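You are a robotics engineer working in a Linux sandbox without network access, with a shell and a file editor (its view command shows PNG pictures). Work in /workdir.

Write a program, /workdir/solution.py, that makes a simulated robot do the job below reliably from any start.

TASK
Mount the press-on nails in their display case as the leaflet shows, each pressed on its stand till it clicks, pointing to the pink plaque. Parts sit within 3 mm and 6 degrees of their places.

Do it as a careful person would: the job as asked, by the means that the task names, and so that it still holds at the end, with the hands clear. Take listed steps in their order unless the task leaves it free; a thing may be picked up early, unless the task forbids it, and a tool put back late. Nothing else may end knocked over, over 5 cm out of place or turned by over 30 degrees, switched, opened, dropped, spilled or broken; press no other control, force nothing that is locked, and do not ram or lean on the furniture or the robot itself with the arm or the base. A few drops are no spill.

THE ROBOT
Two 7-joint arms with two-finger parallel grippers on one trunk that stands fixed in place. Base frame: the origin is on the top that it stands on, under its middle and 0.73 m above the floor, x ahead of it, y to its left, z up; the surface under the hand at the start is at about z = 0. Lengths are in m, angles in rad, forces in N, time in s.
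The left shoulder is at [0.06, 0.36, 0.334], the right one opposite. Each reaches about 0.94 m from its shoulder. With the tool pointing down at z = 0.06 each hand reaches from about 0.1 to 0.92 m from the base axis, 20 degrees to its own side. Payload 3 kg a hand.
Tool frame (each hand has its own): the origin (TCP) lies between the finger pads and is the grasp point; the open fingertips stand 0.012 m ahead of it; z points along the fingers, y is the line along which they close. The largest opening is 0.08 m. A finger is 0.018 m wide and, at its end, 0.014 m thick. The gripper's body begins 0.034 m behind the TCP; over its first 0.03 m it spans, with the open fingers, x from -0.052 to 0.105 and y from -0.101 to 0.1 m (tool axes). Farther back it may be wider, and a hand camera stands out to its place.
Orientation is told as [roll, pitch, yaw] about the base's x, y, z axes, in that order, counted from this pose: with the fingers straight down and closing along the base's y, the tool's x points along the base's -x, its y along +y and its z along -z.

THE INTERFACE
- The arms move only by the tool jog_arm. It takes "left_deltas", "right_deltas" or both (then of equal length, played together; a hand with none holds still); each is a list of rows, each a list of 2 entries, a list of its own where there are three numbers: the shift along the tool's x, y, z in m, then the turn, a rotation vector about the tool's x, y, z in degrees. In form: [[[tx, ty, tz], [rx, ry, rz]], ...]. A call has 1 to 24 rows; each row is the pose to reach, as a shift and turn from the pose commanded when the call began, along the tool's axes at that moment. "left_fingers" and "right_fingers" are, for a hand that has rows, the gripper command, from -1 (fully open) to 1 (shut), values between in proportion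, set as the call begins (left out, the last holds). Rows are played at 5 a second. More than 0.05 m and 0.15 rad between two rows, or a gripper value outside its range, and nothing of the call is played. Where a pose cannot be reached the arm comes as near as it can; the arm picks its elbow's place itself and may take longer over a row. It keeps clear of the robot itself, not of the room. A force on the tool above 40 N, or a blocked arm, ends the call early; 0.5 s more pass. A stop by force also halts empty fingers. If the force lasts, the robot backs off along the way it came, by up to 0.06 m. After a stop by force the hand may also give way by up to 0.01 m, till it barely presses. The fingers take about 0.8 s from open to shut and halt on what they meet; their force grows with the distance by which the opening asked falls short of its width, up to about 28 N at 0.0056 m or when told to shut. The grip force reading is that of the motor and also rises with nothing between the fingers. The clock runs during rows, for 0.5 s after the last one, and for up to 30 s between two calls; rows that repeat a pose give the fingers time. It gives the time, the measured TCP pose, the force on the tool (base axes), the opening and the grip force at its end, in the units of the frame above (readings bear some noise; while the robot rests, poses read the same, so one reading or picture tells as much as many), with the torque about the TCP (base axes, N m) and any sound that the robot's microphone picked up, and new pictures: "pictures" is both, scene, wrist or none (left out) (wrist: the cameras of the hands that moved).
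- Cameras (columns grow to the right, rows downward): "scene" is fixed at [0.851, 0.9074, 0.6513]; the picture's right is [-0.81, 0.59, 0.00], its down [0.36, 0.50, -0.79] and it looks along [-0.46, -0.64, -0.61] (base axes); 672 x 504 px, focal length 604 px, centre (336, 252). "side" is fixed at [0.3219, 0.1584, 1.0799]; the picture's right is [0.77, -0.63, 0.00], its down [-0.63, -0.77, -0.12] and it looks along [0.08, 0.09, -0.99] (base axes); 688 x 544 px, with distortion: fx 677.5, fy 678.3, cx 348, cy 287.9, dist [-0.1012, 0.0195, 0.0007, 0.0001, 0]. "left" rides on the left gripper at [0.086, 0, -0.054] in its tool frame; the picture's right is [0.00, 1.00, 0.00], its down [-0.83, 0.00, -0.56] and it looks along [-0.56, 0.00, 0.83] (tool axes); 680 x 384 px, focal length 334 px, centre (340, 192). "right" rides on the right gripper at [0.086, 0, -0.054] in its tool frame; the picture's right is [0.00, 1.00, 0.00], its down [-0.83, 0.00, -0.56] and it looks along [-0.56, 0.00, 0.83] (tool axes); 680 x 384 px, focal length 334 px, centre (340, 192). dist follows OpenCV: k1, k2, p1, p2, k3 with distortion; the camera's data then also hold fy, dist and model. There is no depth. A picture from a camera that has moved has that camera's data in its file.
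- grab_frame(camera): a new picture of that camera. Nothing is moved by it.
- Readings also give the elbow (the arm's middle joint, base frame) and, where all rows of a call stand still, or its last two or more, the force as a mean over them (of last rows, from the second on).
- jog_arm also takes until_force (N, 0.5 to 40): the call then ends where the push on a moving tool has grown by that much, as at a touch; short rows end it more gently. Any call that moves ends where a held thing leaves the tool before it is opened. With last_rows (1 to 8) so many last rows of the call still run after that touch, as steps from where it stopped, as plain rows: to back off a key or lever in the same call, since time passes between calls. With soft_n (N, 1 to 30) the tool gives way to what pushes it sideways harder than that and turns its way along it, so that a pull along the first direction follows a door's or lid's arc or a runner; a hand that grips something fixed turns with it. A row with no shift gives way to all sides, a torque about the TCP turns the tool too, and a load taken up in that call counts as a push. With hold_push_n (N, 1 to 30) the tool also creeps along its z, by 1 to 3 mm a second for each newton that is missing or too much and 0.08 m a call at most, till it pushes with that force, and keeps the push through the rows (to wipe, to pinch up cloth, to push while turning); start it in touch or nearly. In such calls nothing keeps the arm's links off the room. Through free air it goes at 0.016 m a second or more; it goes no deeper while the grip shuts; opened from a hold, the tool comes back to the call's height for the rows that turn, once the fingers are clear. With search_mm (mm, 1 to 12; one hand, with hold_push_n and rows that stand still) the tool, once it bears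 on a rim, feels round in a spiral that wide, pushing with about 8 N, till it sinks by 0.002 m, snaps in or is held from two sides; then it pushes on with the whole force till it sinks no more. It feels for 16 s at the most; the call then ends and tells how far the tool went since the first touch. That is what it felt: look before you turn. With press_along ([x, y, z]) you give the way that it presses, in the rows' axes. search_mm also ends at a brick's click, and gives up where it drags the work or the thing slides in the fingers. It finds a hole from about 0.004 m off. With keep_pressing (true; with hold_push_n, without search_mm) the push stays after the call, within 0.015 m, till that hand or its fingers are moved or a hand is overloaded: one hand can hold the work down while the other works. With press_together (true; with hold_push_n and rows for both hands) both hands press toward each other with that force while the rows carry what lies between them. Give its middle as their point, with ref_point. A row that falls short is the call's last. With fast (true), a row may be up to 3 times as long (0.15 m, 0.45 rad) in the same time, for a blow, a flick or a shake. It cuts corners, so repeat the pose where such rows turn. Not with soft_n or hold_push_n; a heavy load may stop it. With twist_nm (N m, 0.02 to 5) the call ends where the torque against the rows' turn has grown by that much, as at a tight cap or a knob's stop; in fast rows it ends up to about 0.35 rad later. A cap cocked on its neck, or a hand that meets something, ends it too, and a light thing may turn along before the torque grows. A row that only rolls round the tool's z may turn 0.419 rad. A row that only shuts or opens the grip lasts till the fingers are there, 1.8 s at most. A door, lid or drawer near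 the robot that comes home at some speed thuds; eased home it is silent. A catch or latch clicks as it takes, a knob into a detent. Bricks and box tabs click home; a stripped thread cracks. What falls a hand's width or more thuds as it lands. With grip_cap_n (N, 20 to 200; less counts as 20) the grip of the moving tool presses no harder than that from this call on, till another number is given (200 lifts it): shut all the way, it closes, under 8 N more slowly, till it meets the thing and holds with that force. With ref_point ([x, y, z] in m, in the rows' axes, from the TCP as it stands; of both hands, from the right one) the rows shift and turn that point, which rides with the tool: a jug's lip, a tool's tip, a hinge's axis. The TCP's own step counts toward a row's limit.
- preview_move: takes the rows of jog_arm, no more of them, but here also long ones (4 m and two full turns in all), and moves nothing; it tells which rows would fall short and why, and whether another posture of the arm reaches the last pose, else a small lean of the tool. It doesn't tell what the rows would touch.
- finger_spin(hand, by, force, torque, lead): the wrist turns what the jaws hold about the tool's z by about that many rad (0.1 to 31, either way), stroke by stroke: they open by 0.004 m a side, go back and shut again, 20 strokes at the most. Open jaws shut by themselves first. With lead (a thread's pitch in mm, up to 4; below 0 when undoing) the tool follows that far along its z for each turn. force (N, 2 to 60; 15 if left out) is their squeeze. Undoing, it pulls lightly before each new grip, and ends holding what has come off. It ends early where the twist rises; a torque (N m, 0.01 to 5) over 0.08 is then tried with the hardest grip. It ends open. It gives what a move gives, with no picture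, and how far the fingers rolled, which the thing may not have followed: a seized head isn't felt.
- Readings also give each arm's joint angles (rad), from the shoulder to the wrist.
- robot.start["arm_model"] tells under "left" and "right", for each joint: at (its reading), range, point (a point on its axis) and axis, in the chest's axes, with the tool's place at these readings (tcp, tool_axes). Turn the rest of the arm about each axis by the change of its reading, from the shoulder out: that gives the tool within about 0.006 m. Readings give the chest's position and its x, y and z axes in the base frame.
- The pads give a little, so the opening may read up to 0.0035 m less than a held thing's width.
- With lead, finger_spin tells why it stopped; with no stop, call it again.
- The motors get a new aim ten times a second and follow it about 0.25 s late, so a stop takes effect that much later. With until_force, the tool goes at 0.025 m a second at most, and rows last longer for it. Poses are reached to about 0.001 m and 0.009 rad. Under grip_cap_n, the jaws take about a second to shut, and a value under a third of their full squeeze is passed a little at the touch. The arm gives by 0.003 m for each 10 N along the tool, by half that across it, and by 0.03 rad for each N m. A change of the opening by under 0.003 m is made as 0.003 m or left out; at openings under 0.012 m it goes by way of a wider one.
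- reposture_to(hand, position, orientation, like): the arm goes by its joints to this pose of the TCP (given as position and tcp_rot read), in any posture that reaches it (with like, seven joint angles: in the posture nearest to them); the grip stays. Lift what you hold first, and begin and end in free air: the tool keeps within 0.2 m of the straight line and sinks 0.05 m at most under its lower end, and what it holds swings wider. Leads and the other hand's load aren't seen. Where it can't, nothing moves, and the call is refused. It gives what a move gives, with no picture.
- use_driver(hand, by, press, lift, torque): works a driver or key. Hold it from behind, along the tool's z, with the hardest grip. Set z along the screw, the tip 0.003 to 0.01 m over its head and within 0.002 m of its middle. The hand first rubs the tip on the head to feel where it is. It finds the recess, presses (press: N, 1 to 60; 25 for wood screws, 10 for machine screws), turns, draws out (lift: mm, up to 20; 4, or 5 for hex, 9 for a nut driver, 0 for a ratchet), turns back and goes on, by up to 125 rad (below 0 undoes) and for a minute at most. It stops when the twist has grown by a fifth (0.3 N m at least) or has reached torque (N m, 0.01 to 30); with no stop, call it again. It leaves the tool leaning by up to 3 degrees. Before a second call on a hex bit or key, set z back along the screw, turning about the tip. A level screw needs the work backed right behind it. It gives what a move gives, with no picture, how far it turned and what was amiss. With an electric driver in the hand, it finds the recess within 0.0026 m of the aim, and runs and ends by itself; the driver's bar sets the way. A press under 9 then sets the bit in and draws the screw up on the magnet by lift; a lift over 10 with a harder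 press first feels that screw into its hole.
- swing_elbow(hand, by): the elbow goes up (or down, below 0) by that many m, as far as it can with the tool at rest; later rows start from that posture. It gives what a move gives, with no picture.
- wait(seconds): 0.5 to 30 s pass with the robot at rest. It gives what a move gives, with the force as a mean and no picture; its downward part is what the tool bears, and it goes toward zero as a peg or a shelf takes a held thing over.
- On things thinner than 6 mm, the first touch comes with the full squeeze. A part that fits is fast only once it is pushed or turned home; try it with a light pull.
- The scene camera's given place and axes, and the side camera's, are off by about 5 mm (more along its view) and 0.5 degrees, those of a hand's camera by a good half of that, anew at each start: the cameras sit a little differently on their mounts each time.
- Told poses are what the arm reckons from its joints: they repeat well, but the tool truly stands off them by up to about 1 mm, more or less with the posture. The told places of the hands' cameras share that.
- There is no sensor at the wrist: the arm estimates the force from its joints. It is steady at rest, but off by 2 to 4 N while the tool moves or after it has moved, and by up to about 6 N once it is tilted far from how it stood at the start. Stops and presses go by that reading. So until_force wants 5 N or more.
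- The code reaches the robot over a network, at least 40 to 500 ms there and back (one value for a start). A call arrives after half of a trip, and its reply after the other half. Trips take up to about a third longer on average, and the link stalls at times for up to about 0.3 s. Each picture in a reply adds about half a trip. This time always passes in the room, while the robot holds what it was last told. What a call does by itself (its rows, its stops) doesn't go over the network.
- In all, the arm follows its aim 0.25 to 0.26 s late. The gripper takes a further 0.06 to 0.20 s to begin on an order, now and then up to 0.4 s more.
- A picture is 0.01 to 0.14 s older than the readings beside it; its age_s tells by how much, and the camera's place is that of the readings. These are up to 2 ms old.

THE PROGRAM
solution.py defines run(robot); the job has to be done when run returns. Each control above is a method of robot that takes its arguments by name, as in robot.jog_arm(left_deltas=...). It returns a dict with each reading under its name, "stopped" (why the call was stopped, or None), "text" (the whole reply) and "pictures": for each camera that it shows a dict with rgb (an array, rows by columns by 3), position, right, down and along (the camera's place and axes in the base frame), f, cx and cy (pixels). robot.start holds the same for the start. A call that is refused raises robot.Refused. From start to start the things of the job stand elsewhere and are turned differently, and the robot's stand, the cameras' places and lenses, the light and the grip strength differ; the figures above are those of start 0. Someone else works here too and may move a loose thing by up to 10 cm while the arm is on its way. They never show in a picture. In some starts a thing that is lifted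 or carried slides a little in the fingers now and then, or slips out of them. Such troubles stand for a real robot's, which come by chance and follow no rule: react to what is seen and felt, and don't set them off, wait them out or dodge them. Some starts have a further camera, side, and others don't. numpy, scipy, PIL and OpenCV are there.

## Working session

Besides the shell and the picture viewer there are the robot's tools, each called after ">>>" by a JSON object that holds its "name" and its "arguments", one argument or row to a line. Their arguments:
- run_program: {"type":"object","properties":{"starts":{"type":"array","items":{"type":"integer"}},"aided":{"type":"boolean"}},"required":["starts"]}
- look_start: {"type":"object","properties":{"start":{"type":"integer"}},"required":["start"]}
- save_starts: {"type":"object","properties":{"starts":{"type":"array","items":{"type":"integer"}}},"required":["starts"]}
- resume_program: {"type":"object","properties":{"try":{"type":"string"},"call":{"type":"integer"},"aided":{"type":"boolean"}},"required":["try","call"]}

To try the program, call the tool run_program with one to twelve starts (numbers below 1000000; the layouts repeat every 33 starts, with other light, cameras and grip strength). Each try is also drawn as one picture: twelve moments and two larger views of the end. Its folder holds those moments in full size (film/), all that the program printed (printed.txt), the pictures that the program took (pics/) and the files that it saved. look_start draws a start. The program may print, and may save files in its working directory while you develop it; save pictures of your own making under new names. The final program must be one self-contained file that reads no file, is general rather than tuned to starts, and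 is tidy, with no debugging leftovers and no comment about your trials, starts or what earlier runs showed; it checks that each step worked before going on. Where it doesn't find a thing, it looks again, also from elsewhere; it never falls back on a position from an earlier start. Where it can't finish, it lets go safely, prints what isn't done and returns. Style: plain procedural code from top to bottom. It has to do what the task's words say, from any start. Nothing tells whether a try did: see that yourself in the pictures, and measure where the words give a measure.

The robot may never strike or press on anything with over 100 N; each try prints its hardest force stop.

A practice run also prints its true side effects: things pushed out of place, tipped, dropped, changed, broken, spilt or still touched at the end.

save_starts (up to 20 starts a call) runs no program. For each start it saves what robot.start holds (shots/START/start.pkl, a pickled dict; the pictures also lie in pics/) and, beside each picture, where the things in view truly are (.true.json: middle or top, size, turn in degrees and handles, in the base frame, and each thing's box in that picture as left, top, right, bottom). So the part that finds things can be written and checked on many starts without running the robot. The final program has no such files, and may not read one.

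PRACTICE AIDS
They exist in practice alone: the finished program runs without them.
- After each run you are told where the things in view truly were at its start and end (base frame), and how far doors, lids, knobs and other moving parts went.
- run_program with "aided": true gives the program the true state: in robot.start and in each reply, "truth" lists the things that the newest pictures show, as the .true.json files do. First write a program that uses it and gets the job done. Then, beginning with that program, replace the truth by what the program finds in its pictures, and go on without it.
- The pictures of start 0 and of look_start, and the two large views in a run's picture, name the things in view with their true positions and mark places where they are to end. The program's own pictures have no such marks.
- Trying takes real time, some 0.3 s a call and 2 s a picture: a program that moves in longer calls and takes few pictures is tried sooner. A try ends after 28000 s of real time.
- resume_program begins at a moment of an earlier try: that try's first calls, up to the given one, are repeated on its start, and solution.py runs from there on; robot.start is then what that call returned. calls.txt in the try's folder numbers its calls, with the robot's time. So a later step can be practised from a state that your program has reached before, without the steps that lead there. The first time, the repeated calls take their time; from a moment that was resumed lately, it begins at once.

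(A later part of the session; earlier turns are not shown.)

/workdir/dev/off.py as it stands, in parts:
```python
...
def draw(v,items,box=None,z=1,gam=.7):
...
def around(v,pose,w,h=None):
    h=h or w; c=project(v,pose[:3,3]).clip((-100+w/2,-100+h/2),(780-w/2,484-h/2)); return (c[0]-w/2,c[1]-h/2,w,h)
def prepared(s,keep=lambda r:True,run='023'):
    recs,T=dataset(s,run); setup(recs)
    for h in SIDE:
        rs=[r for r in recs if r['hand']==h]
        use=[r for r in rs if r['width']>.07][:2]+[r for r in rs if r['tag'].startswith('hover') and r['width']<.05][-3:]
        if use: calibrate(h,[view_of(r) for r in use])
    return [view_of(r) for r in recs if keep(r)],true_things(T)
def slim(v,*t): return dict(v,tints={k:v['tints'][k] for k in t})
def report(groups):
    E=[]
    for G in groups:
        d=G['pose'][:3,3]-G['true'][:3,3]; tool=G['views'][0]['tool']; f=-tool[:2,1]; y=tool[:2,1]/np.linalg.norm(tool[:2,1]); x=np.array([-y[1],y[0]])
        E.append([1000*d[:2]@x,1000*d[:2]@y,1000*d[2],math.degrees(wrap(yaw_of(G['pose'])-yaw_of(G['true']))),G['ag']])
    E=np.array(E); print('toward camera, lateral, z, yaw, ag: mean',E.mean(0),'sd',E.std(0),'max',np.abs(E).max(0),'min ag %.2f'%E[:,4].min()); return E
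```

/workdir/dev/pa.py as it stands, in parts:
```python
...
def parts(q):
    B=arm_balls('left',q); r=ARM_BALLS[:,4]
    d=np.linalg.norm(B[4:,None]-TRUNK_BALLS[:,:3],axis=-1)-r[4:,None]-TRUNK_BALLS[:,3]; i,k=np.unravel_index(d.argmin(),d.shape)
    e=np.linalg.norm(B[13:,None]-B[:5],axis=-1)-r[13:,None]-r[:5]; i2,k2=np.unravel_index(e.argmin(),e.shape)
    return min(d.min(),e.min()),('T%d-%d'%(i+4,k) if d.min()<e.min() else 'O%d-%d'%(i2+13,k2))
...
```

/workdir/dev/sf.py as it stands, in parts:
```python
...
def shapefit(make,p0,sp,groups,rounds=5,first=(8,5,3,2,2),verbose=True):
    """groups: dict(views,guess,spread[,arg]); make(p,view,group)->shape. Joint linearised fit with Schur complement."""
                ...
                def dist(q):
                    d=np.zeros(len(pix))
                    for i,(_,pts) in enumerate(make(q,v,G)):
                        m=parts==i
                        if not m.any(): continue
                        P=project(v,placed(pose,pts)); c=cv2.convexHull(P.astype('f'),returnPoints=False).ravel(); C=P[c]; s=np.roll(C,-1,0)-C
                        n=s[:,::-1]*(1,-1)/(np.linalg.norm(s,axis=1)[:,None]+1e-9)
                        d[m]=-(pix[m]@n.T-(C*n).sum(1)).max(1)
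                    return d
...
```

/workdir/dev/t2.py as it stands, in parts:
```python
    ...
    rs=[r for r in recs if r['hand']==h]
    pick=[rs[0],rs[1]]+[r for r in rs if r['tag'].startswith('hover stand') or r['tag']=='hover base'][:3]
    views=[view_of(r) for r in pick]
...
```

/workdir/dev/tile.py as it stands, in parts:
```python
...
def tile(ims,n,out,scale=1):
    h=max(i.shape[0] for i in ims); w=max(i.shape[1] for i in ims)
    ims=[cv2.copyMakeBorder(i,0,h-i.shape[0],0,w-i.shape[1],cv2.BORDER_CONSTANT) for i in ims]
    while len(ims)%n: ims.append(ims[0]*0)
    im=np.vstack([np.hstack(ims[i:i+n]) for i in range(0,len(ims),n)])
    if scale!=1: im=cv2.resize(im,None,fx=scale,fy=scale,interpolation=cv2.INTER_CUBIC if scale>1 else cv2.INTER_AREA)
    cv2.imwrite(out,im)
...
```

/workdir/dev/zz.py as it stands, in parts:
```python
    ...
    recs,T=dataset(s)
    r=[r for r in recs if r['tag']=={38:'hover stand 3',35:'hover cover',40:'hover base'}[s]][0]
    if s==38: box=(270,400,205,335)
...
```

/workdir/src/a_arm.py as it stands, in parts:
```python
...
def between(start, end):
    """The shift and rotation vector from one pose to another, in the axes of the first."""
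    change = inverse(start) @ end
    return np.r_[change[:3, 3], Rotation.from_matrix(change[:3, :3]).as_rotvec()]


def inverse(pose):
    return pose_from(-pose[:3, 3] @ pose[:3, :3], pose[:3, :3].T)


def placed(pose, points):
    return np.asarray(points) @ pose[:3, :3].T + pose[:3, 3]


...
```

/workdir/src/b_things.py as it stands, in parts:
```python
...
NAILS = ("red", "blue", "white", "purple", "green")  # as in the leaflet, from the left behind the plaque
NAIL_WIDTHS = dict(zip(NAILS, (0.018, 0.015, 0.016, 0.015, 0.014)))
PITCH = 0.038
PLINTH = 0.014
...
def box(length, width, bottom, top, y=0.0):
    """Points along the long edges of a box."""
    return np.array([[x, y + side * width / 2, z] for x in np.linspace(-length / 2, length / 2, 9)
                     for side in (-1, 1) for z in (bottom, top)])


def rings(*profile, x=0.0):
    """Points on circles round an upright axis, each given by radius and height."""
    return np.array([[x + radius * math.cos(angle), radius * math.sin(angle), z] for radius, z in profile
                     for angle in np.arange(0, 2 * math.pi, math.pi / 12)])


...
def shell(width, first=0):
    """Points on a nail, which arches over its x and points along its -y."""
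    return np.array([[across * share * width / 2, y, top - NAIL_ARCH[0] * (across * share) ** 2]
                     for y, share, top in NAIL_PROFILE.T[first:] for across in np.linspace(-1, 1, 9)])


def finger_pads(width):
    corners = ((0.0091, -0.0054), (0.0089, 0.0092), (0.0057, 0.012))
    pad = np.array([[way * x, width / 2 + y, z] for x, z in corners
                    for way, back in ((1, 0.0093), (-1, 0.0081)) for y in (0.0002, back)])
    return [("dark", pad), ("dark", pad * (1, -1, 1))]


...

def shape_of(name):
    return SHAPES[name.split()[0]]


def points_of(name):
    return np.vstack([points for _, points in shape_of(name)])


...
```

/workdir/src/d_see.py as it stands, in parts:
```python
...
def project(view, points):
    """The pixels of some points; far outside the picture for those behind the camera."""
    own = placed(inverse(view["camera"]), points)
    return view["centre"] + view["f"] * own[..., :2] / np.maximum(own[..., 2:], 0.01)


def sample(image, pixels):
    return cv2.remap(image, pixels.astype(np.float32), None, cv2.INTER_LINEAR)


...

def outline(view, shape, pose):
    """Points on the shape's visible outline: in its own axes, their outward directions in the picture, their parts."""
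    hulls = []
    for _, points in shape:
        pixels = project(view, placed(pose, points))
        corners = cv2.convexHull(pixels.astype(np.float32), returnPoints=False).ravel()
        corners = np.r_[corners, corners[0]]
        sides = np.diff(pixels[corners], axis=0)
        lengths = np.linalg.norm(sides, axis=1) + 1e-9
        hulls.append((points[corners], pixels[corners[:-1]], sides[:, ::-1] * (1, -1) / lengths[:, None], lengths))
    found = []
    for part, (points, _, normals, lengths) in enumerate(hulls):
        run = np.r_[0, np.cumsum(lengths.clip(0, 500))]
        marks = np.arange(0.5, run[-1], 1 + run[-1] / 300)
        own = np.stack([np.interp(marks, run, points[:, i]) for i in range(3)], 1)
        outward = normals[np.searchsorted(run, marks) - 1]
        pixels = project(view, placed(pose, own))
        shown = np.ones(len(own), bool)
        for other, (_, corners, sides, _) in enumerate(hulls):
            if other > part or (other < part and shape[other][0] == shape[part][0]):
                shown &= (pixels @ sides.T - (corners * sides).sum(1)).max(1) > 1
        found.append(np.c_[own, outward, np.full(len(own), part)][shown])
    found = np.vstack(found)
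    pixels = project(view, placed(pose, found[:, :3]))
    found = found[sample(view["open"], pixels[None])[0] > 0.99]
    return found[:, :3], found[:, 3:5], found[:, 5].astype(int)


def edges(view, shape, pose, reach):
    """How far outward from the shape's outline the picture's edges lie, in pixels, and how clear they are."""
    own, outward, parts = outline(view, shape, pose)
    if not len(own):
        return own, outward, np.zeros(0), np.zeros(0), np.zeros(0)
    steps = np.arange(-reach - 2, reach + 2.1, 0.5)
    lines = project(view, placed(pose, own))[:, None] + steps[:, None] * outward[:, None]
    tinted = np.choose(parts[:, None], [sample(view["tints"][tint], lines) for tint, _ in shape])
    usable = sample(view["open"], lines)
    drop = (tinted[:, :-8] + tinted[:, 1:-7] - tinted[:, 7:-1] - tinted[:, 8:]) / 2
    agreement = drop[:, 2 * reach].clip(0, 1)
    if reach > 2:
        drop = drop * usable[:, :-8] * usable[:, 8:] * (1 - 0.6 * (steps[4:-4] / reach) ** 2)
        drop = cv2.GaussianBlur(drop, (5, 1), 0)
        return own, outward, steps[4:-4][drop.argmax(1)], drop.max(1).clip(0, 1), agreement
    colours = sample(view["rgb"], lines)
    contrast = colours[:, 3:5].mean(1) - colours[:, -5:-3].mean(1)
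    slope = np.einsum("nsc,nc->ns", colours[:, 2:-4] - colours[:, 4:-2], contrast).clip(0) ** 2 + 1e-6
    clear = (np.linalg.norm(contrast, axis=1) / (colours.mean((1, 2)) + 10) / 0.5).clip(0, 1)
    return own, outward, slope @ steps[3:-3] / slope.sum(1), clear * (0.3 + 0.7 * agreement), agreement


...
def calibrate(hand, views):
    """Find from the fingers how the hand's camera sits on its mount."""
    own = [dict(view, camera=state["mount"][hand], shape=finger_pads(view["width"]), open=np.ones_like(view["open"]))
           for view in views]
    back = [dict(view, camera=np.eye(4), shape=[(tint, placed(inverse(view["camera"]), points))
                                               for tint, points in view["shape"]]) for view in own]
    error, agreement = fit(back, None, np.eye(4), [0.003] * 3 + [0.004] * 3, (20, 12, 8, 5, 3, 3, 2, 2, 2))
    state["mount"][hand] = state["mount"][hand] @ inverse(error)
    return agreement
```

View /workdir/dev/a.png

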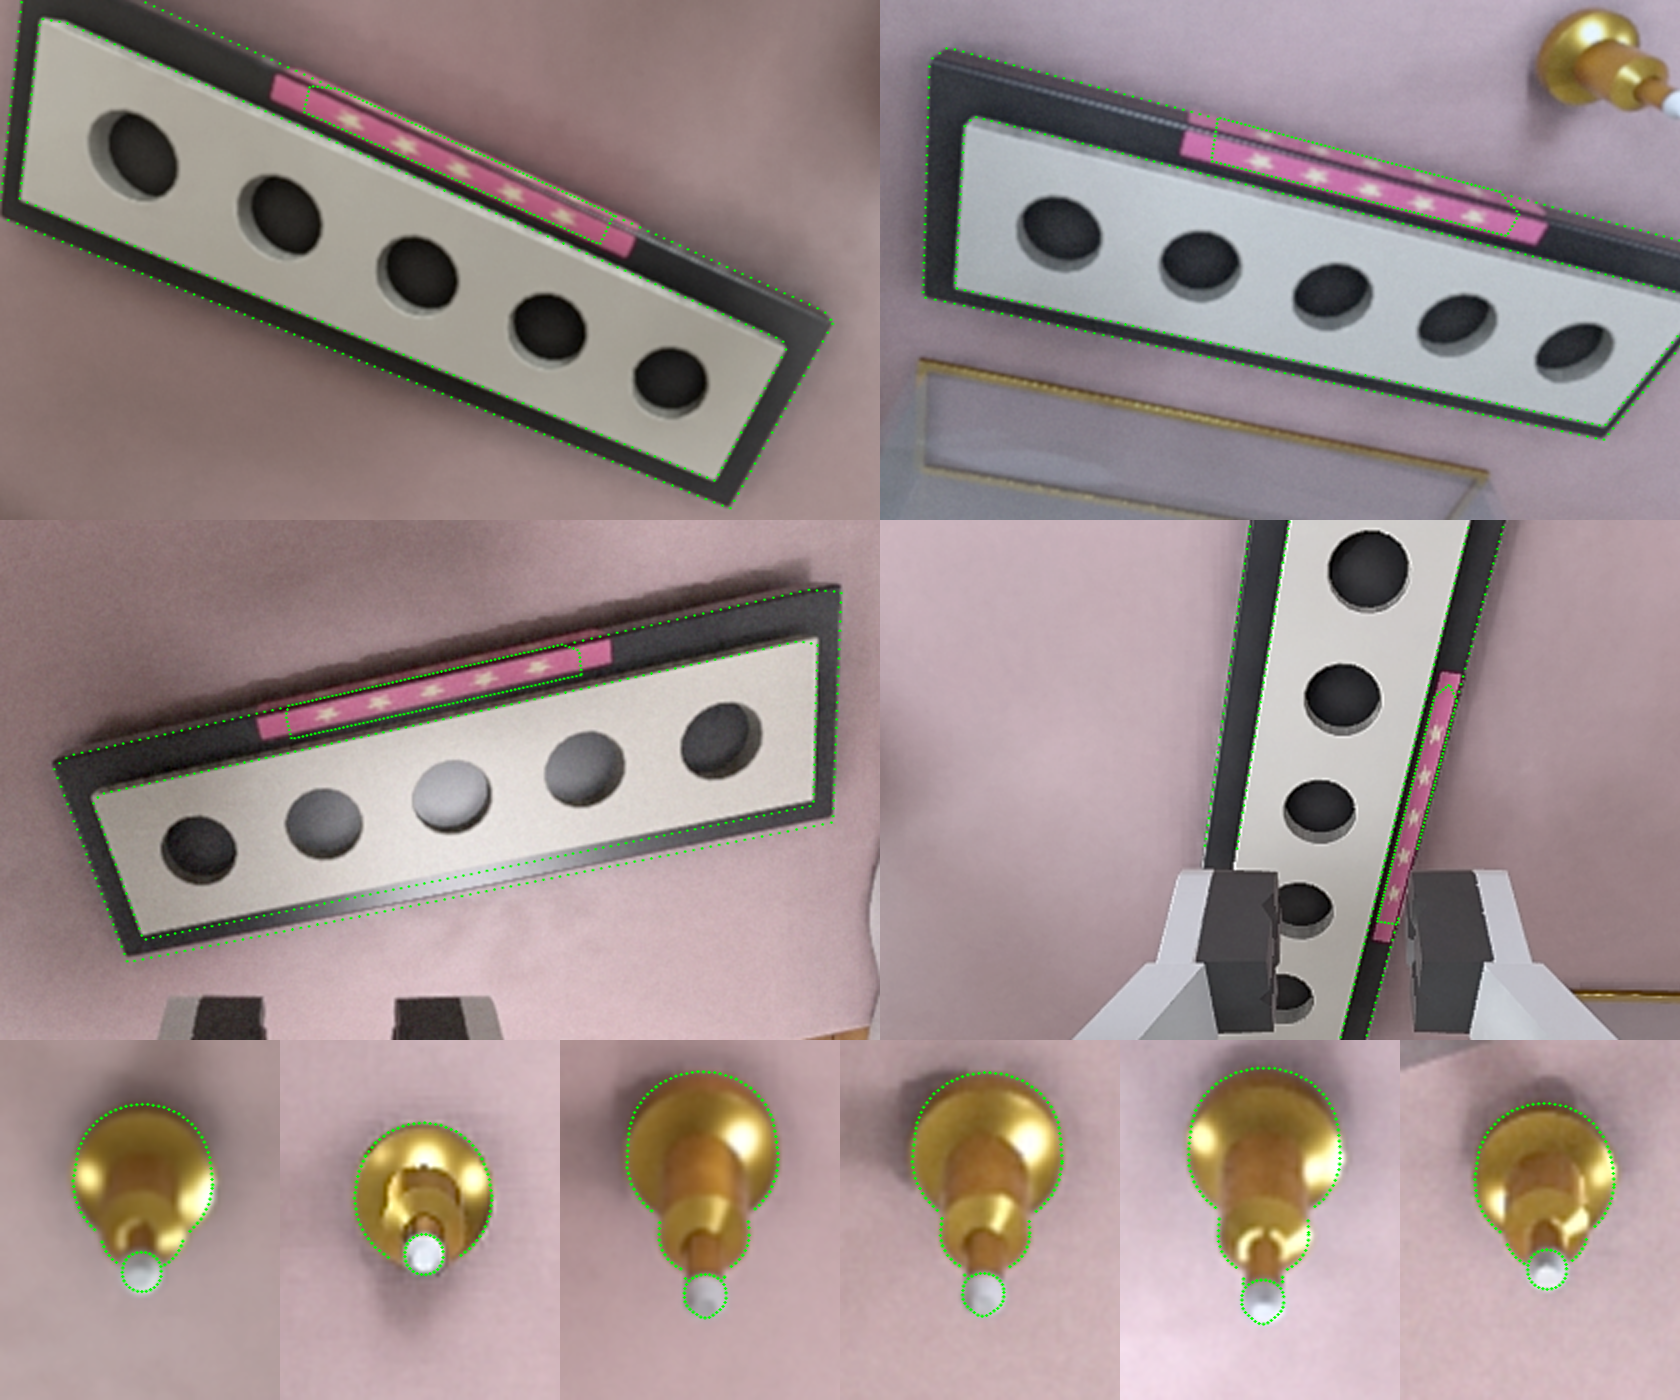

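```bash
cd /workdir; python3 - <<'E'
s=open('src/b_things.py').read()
a=s.index('def finger_pads'); b=s.index('def shape_of')
s=s[:a]+'''def part(tint, points, wall=0.0):
    """A convex piece of a shape. A flat one tops a wall this high, or is the mouth of a hole if below 0."""
    return tint, points, wall


def finger_pads(width):
    corners = ((0.0091, -0.0054), (0.0089, 0.0092), (0.0057, 0.012))
    pad = np.array([[way * x, width / 2 + y, z] for x, z in corners
                    for way, back in ((1, 0.0093), (-1, 0.0081)) for y in (0.0002, back)])
    return [part("dark", pad), part("dark", pad * (1, -1, 1))]


# Each shape lists its parts from the bottom up.
SHAPES = {
    "leaflet": [part("white", np.vstack([box(0.42, 0.193, 0, 0), box(0.42, 0.04, 0.265, 0.265, 0.0765)]))],
    "base": [part("dark", box(0.226, 0.07, PLINTH, PLINTH), PLINTH),
             part("plaque", box(0.1, 0.007, PLINTH, PLINTH, -0.031), PLINTH),
             part("white", box(0.204, 0.047, 0.021, 0.021), 0.007)]
    + [part("dark", rings((0.0115, 0.021), x=index * PITCH), -0.007) for index in range(-2, 3)],
    "rack": [part("wood", box(0.124, 0.16, 0.01, 0.01))],
    "cover": [part("cover", box(0.21, 0.054, 0, 0.068))],
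    "stand": [part("gold", rings((0.011, 0), (0.011, 0.007))),
              part("gold", rings((0.006, 0.007), (0.006, 0.0285), (0.0025, 0.032))),
              part("gold", rings((0.0024, 0.032), (0.0024, 0.042))),
              part("white", rings((0.0026, 0.042), (0.0026, 0.0434), (0.0012, 0.046)))],
    **{name: [part(name, shell(width))] for name, width in NAIL_WIDTHS.items()}}
SHAPES["purple"].append(part("white", shell(NAIL_WIDTHS["purple"], 5)))


'''+s[b:].replace('for _, points in','for _, points, _ in')
open('src/b_things.py','w').write(s)
s=open('src/d_see.py').read()
a=s.index('def outline'); b=s.index('def edges')
s=s[:a]+'''def outline(view, shape, pose):
    """Points on the shape's plain outline: in its own axes, their outward directions in the picture, their parts."""
    hulls = []
    for _, points, _ in shape:
        pixels = project(view, placed(pose, points))
        corners = cv2.convexHull(pixels.astype(np.float32), returnPoints=False).ravel()
        corners = np.r_[corners, corners[0]]
        sides = np.diff(pixels[corners], axis=0)
        lengths = np.linalg.norm(sides, axis=1) + 1e-9
        hulls.append((points[corners], pixels[corners[:-1]], sides[:, ::-1] * (1, -1) / lengths[:, None], lengths))
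    found = []
    for index, ((tint, _, wall), (points, _, normals, lengths)) in enumerate(zip(shape, hulls)):
        run = np.r_[0, np.cumsum(lengths.clip(0, 100))]
        marks = np.arange(0.5, run[-1], 1 + run[-1] / 300)
        own = np.stack([np.interp(marks, run, points[:, i]) for i in range(3)], 1)
        outward = normals[np.searchsorted(run, marks) - 1]
        pixels = project(view, placed(pose, own))
        plain = ((project(view, placed(pose, own - (0, 0, wall))) - pixels) * outward).sum(1) < 1
        for other, (_, corners, sides, _) in enumerate(hulls):
            if other > index or (other < index and wall >= 0 and shape[other][0] == tint):
                plain &= (pixels @ sides.T - (corners * sides).sum(1)).max(1) > 1
        found.append(np.c_[own, outward, np.full(len(own), index), pixels][plain])
    found = np.vstack(found + [np.full(8, -9)])
    found = found[sample(view["open"], found[None, :, 6:])[0] > 0.99]
    return found[:, :3], found[:, 3:5], found[:, 5].astype(int)


'''+s[b:].replace('for tint, _ in shape','for tint, _, _ in shape').replace('''shape=[(tint, placed(inverse(view["camera"]), points))
                                               for tint, points in view["shape"]]''','''shape=[part(tint, placed(inverse(view["camera"]), points))
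                                               for tint, points, _ in view["shape"]]''')
open('src/d_see.py','w').write(s)
E
cd dev; sed -i 's/for i,(_,pts) in enumerate/for i,(_,pts,_) in enumerate/' sf.py; cat > t4.py <<'E'
from sf import *
B=[];C=[]
for s in range(33,45):
    vs,th=prepared(s,lambda r:r['tag'].startswith(('hover base','hover cover')))
    for v in vs:
        if 'base' in v['tag']: B.append(dict(views=[slim(v,'dark','white','plaque')],guess=th['base'],true=th['base'],spread=[.003,.003,.0007,.002,.002,.03]))
        else: C.append(dict(views=[slim(v,'cover')],guess=th['cover'],true=th['cover'],spread=[.003,.003,.0005,.002,.002,.03]))
mk=lambda p,v,G:[part("dark", box(p[0], p[1], p[2], p[2]),.014), part("plaque",box(p[3], p[4], p[2], p[2], p[5]),.014),part("white", box(p[6], p[7], p[8], p[8]),.007)]+[part("dark", rings((p[9], p[8]), x=i * p[10]), -0.007) for i in range(-2, 3)]
p=shapefit(mk,np.array([.226,.07,.014,.1,.007,-.031,.204,.047,.021,.0115,.038]),[.001,.001,.001,.01,.003,.004,.003,.003,.0001,.001,.001],B,6,(12,8,5,3,2,2))
E=report(B)
ims=[draw(G['views'][0],[(mk(p,0,0),G['pose'])],around(G['views'][0],G['pose'],440,260),2) for G in B[3:9:3]]
mk=lambda p,v,G:[part("cover", box(p[0], p[1], 0, p[2]))]
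p=shapefit(mk,np.array([.21,.054,.068]),[.001,.001,.0005],C,5)
E=report(C); print(E)
ims+=[draw(G['views'][0],[(mk(p,0,0),G['pose'])],(230,0,220,384),1.35) for G in C[:6]]
cv2.imwrite('a.png',np.vstack([np.hstack(ims[:2]),np.hstack(ims[2:])[:,:1760]]))
E
python3 t4.py
```

```text
0 res 0.908 ag 0.68 [224.76  68.84  13.68 102.42   8.91 -30.89 203.81  47.58  20.98  11.01  38.  ]
1 res 0.412 ag 0.81 [224.58  68.52  13.63 102.76   9.16 -30.86 203.85  47.66  20.98  10.94  38.01]
2 res 0.459 ag 0.82 [225.14  69.19  13.41 101.93   8.18 -30.98 203.28  47.34  20.99  11.17  37.99]
3 res 0.220 ag 0.78 [225.23  69.31  13.42 101.49   7.87 -30.95 203.22  47.28  20.99  11.2   37.99]
4 res 0.198 ag 0.76 [225.26  69.34  13.43 101.28   7.73 -30.91 203.2   47.28  20.99  11.21  37.99]
5 res 0.198 ag 0.76 [225.19  69.26  13.51 101.11   7.42 -30.78 203.21  47.27  20.99  11.21  37.99]
sd [0.25 0.12 0.13 0.25 0.1  0.05 0.22 0.08 0.1  0.02 0.04]
toward camera, lateral, z, yaw, ag: mean [ 0.12  0.03 -0.04 -0.09  0.76] sd [0.64 0.46 0.29 0.34 0.1 ] max [1.42 1.32 0.83 0.78 0.86] min ag 0.50
0 res 1.341 ag 0.43 [209.72  53.43  67.6 ]
1 res 0.739 ag 0.50 [209.74  53.32  67.65]
2 res 0.637 ag 0.46 [209.85  53.69  67.79]
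3 res 0.269 ag 0.48 [209.83  53.84  67.81]
4 res 0.255 ag 0.45 [209.83  53.86  67.81]
sd [0.94 0.2  0.4 ]
toward camera, lateral, z, yaw, ag: mean [ 0.34  0.68 -0.   -0.1   0.45] sd [1.19 0.95 0.21 0.34 0.2 ] max [2.2  3.08 0.44 0.56 0.7 ] min ag 0.13
[[ 1.87  0.67 -0.24  0.39  0.48]
 [ 0.2  -0.15  0.05 -0.46  0.39]
 [-1.35  0.18  0.15  0.02  0.62]
 [-0.   -0.46  0.12 -0.36  0.7 ]
 [-0.15  3.08 -0.01  0.14  0.26]
 [-1.27 -0.02  0.34 -0.56  0.57]
 [-0.53  0.61  0.18 -0.29  0.57]
 [ 0.76  0.91 -0.06  0.34  0.13]
 [ 1.62  0.57 -0.44 -0.41  0.64]
 [ 2.2   1.4  -0.14  0.2   0.14]]
```

View /workdir/dev/a.png

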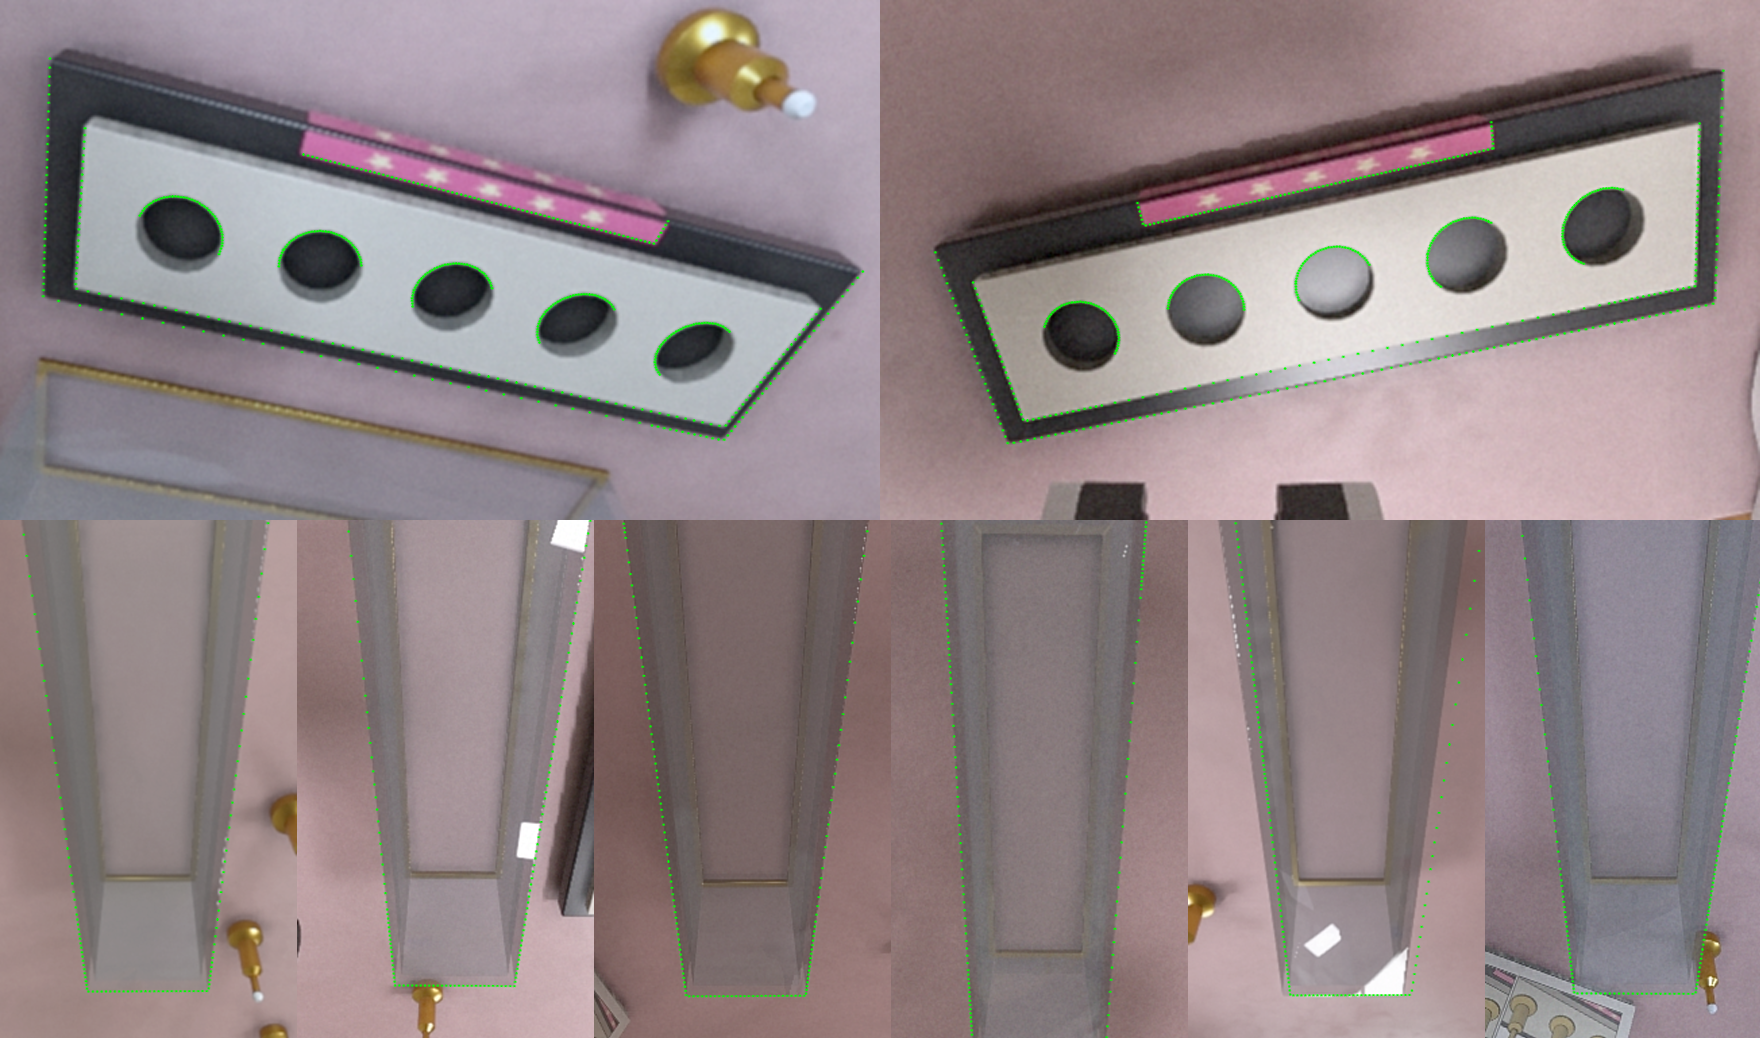

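```bash
cd /workdir; sed -i 's/box(0.226, 0.07, PLINTH, PLINTH), PLINTH)/box(0.2255, 0.0695, PLINTH, PLINTH), PLINTH)/; s/box(0.1, 0.007, PLINTH, PLINTH, -0.031)/box(0.101, 0.007, PLINTH, PLINTH, -0.0307)/; s/box(0.204, 0.047, 0.021, 0.021)/box(0.2032, 0.0472, 0.021, 0.021)/; s/rings((0.0115, 0.021)/rings((0.0112, 0.021)/' src/b_things.py; cd dev; cat > t5.py <<'E'
from sf import *
N=[]
for s in range(33,45):
    vs,th=prepared(s,lambda r:r['tag'].split()[-1] in NAILS)
    for n in NAILS:
        u=[v for v in vs if v['tag'].split()[-1]==n]
        if len(u)<2: continue
        for v in u:
            if n=='white': v['tints']['white']=v['tints']['white']+v['tints']['dark']
        t=th[n].copy(); t[2,3]=.0302
        N.append(dict(views=[slim(v,n,'white') for v in u],guess=t,true=t,spread=[.002,.002,.0005,.002,.002,.02],n=n))
pickle.dump([dict(G,views=[dict(v,rgb=v['rgb'].astype('u1'),open=v['open'].astype('f2'),tints={k:x.astype('f2') for k,x in v['tints'].items()}) for v in G['views']]) for G in N[:0]],open('/tmp/n.pkl','wb'))
Y=np.array([.014,.0125,.009,.003,-.003,-.008,-.0115,-.014])
def mk(p,v,G):
    share=p[0:8]; top=p[8:16]; drop=p[16:24]; w=p[24+NAILS.index(G['n'])]; y=Y.copy(); y[0]=p[29]; y[-1]=-p[29]
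    def sh(first,ycut=None):
        P=np.array([[a*share[i]*50*w,y[i],top[i]-drop[i]*a*a] for i in range(8) for a in np.linspace(-1,1,9)]).reshape(8,9,3)
        return P[first:].reshape(-1,3)
    return [part(G['n'],sh(0))]+([part('white',sh(5))] if G['n']=='purple' else [])
p0=np.r_[np.array([.45,.75,.95,1,.9,.68,.4,.03])/100,[.003,.003,.003,.003,.003,.0025,.002,.001],[.001,.003,.005,.0055,.0045,.0025,.001,0],[.018,.015,.016,.015,.014],.014]
p=shapefit(mk,p0,np.r_[[.002,.002,.001,.00005,.001,.002,.002,.001],[.0015]*3,.0002,[.0015]*4,[.002]*3,.0005,[.002]*4,[.0005]*5,.0003],N,7,verbose=False)
print((p[:24]*1000).reshape(3,8),p[24:]*1000)
E=report(N)
for n in NAILS: print(n,end=' '); report([G for G in N if G['n']==n])
ims=[draw(G['views'][1],[(mk(p,0,G),G['pose'])],around(G['views'][1],G['pose'],76,110),3) for G in N[::2][:24]]
tile(ims,8,'a.png')
E
python3 t5.py
```

```text
sd [0.18 0.08 0.07 0.05 0.07 0.06 0.07 0.11 0.11 1.01 1.18 0.19 1.18 0.16 0.15 0.14 0.21 1.01 1.18 0.27 1.19 0.15 0.16 0.18 0.11 0.1  0.1  0.1  0.09 0.06]
[[ 4.99  8.04  9.48 10.    9.3   7.5   5.25  1.97]
 [ 3.49  2.45  2.46  2.91  2.76  4.64  4.57  3.54]
 [ 2.76  3.74  5.74  6.09  4.79  5.42  4.13  1.8 ]] [17.86 14.99 16.25 15.09 13.84 14.63]
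toward camera, lateral, z, yaw, ag: mean [-0.12 -0.05 -0.   -0.11  0.73] sd [0.86 0.44 0.23 0.3  0.09] max [2.43 0.96 0.89 0.8  0.89] min ag 0.56
red toward camera, lateral, z, yaw, ag: mean [ 0.11 -0.02 -0.12 -0.08  0.78] sd [0.9  0.53 0.28 0.26 0.1 ] max [2.27 0.96 0.89 0.48 0.89] min ag 0.56
blue toward camera, lateral, z, yaw, ag: mean [-0.05 -0.12  0.02 -0.09  0.78] sd [0.82 0.4  0.18 0.25 0.05] max [2.03 0.83 0.39 0.47 0.85] min ag 0.67
white toward camera, lateral, z, yaw, ag: mean [-0.1   0.03  0.06 -0.14  0.67] sd [0.74 0.45 0.19 0.22 0.06] max [1.25 0.86 0.45 0.44 0.78] min ag 0.58
purple toward camera, lateral, z, yaw, ag: mean [-0.4  -0.13 -0.01 -0.23  0.66] sd [0.78 0.44 0.27 0.41 0.02] max [1.63 0.86 0.41 0.8  0.7 ] min ag 0.62
green toward camera, lateral, z, yaw, ag: mean [-0.17  0.01  0.05 -0.    0.74] sd [0.99 0.34 0.13 0.26 0.1 ] max [2.43 0.58 0.29 0.38 0.86] min ag 0.61
```

View /workdir/dev/a.png

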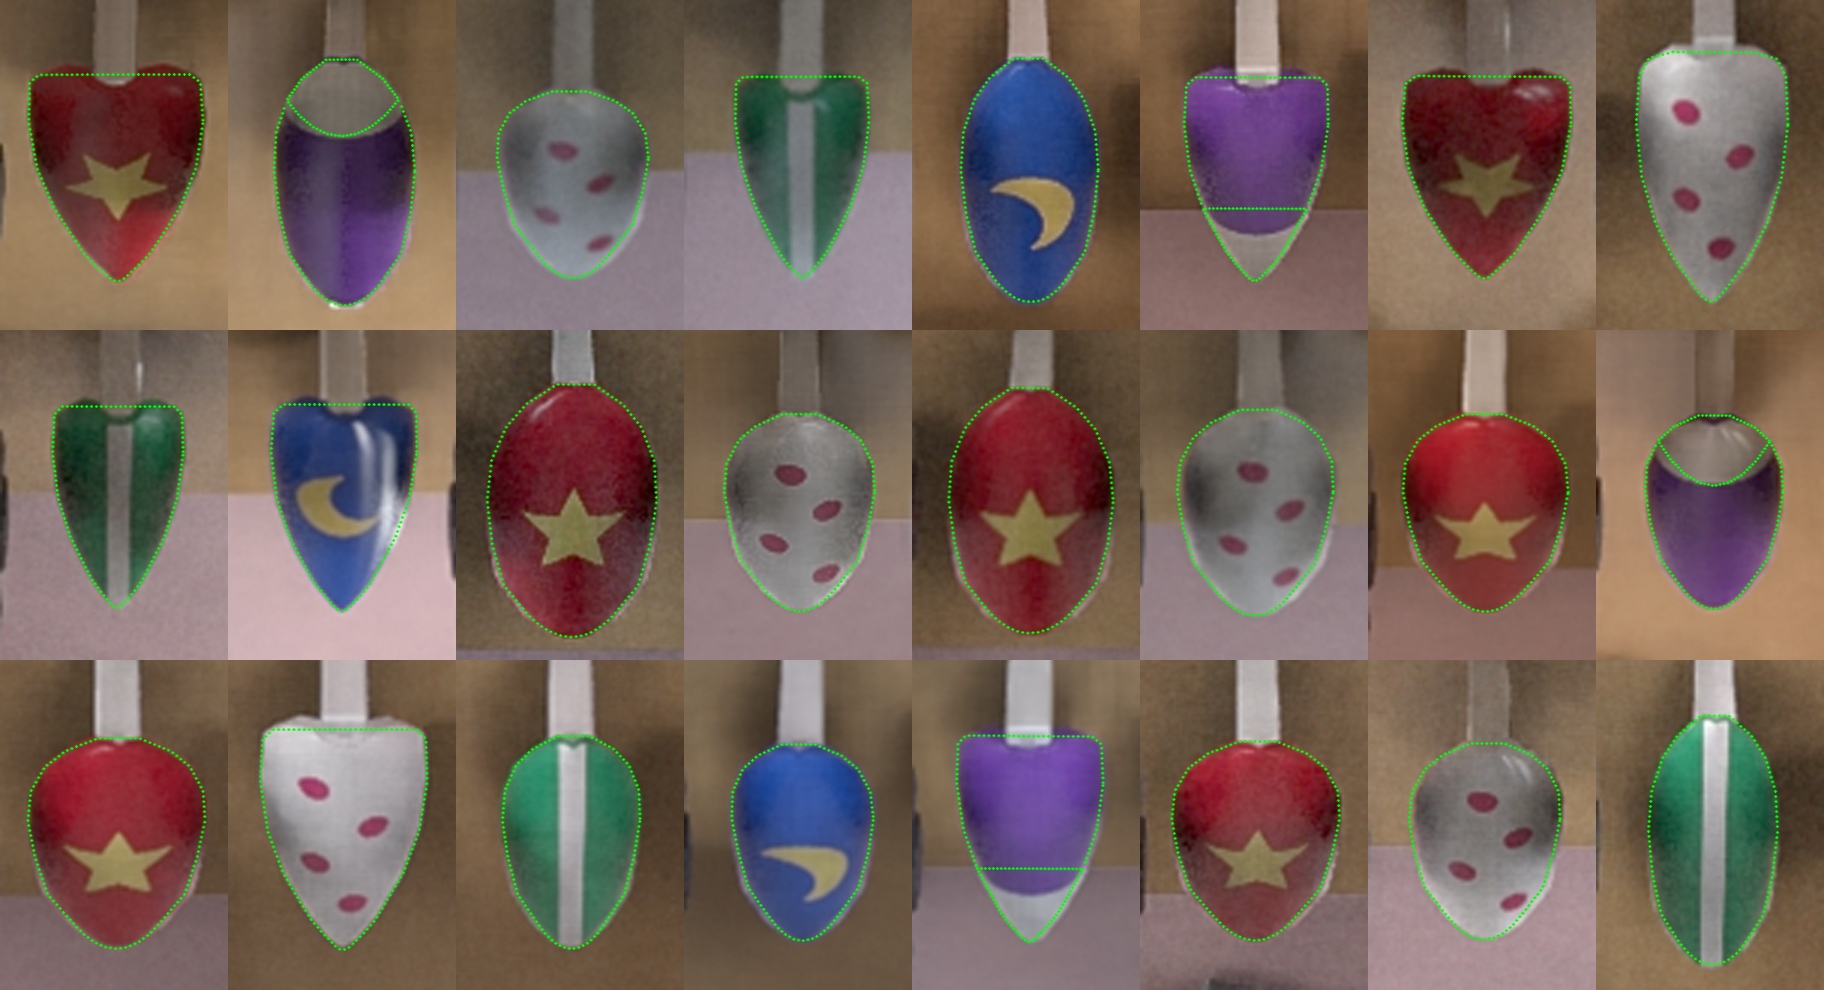

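```bash
cd /workdir/dev; python3 - <<'E'
s=open('t5.py').read()
a=s.index('pickle.dump'); b=s.index('E=report(N)')
s=s[:a]+'''Y=np.array([.014,.0125,.009,.003,-.003,-.0075,-.011,-.014])
def mk(p,v,G):
    share=p[0:8]*100; w=p[8+NAILS.index(G['n'])]; top,drop,bend,thick,q,L=p[13:19]; y=Y.copy(); y[0]=L; y[-1]=-L
    P=np.array([[[a*share[i]*w/2,y[i],top-drop*(a*share[i])**2-q*(a*share[i])**4-bend*(y[i]/.014)**2-t] for a in np.linspace(0,1,4) for t in (0,thick)] for i in range(8)])
    pieces=[('purple',P[:6]),('white',P[5:])] if G['n']=='purple' else [(G['n'],P)]
    return [part(t,Q.reshape(-1,3)*(s,1,1)) for t,Q in pieces for s in (1,-1)]
p0=np.r_[np.array([.5,.78,.95,1,.92,.75,.5,.1])/100,[.018,.015,.016,.015,.014],.0032,.0055,0,.0005,0,.014]
p=shapefit(mk,p0,np.r_[[.002,.002,.001,.00005,.001,.002,.002,.001],[.0005]*5,.0003,.001,.001,.0005,.002,.0003],N,8,verbose=False)
print(p[:8]*100,p[8:]*1000)
'''+s[b:]+'''
d=np.array([G['views'][0]['tool'][:3,0]@G['true'][:3,1]>0 for G in N]); print(E[d].mean(0),E[~d].mean(0),E[d].std(0),E[~d].std(0))
for k in (0,1):
  D=[]
  for G in N:
    v=G['views'][k]; pose,ag=fit([v],mk(p,v,G),G['guess'],[.002,.002,.0001,.002,.002,.02]); D.append(between(G['pose'],pose)*1000)
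  print(k,np.mean(D,0),np.std(D,0),np.abs(D).max(0))
'''
open('t5.py','w').write(s)
E
python3 t5.py
```

```text
sd [0.12 0.08 0.07 0.05 0.06 0.06 0.06 0.07 0.1  0.09 0.1  0.09 0.09 0.12 0.24 0.08 0.07 0.27 0.04]
[0.42 0.75 0.95 1.   0.94 0.77 0.56 0.2 ] [17.69 14.85 16.13 14.94 13.73  3.93  8.23  0.95  0.94 -1.91 14.8 ]
toward camera, lateral, z, yaw, ag: mean [-0.14 -0.05  0.03 -0.03  0.74] sd [0.86 0.44 0.24 0.29 0.08] max [2.23 0.98 0.74 0.8  0.88] min ag 0.57
red toward camera, lateral, z, yaw, ag: mean [ 0.06 -0.03 -0.06 -0.04  0.78] sd [0.85 0.53 0.26 0.24 0.09] max [2.12 0.98 0.74 0.43 0.88] min ag 0.58
blue toward camera, lateral, z, yaw, ag: mean [-0.16 -0.12  0.06 -0.06  0.77] sd [0.76 0.4  0.22 0.28 0.04] max [1.79 0.84 0.47 0.51 0.84] min ag 0.69
white toward camera, lateral, z, yaw, ag: mean [-0.08  0.04  0.04  0.    0.68] sd [0.81 0.46 0.26 0.25 0.08] max [1.39 0.93 0.65 0.56 0.8 ] min ag 0.57
purple toward camera, lateral, z, yaw, ag: mean [-0.4  -0.11  0.09 -0.06  0.68] sd [0.9  0.42 0.26 0.41 0.04] max [1.89 0.72 0.57 0.8  0.77] min ag 0.64
green toward camera, lateral, z, yaw, ag: mean [-0.16  0.    0.01  0.03  0.76] sd [0.89 0.34 0.1  0.25 0.09] max [2.23 0.58 0.17 0.45 0.87] min ag 0.63
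[-0.16 -0.04  0.01 -0.07  0.7 ] [-0.13 -0.05  0.04  0.01  0.76] [0.8  0.44 0.27 0.3  0.06] [0.9  0.44 0.21 0.29 0.08]
0 [-0.01  0.05 -0.03 -0.02 -0.   -0.4 ] [0.18 0.19 0.23 0.09 0.02 4.49] [ 0.6   0.68  0.74  0.22  0.07 11.34]
1 [-0.03  0.04 -0.03 -0.    0.01  1.3 ] [0.14 0.41 0.23 0.08 0.02 4.05] [ 0.67  1.23  0.72  0.22  0.07 11.99]
```

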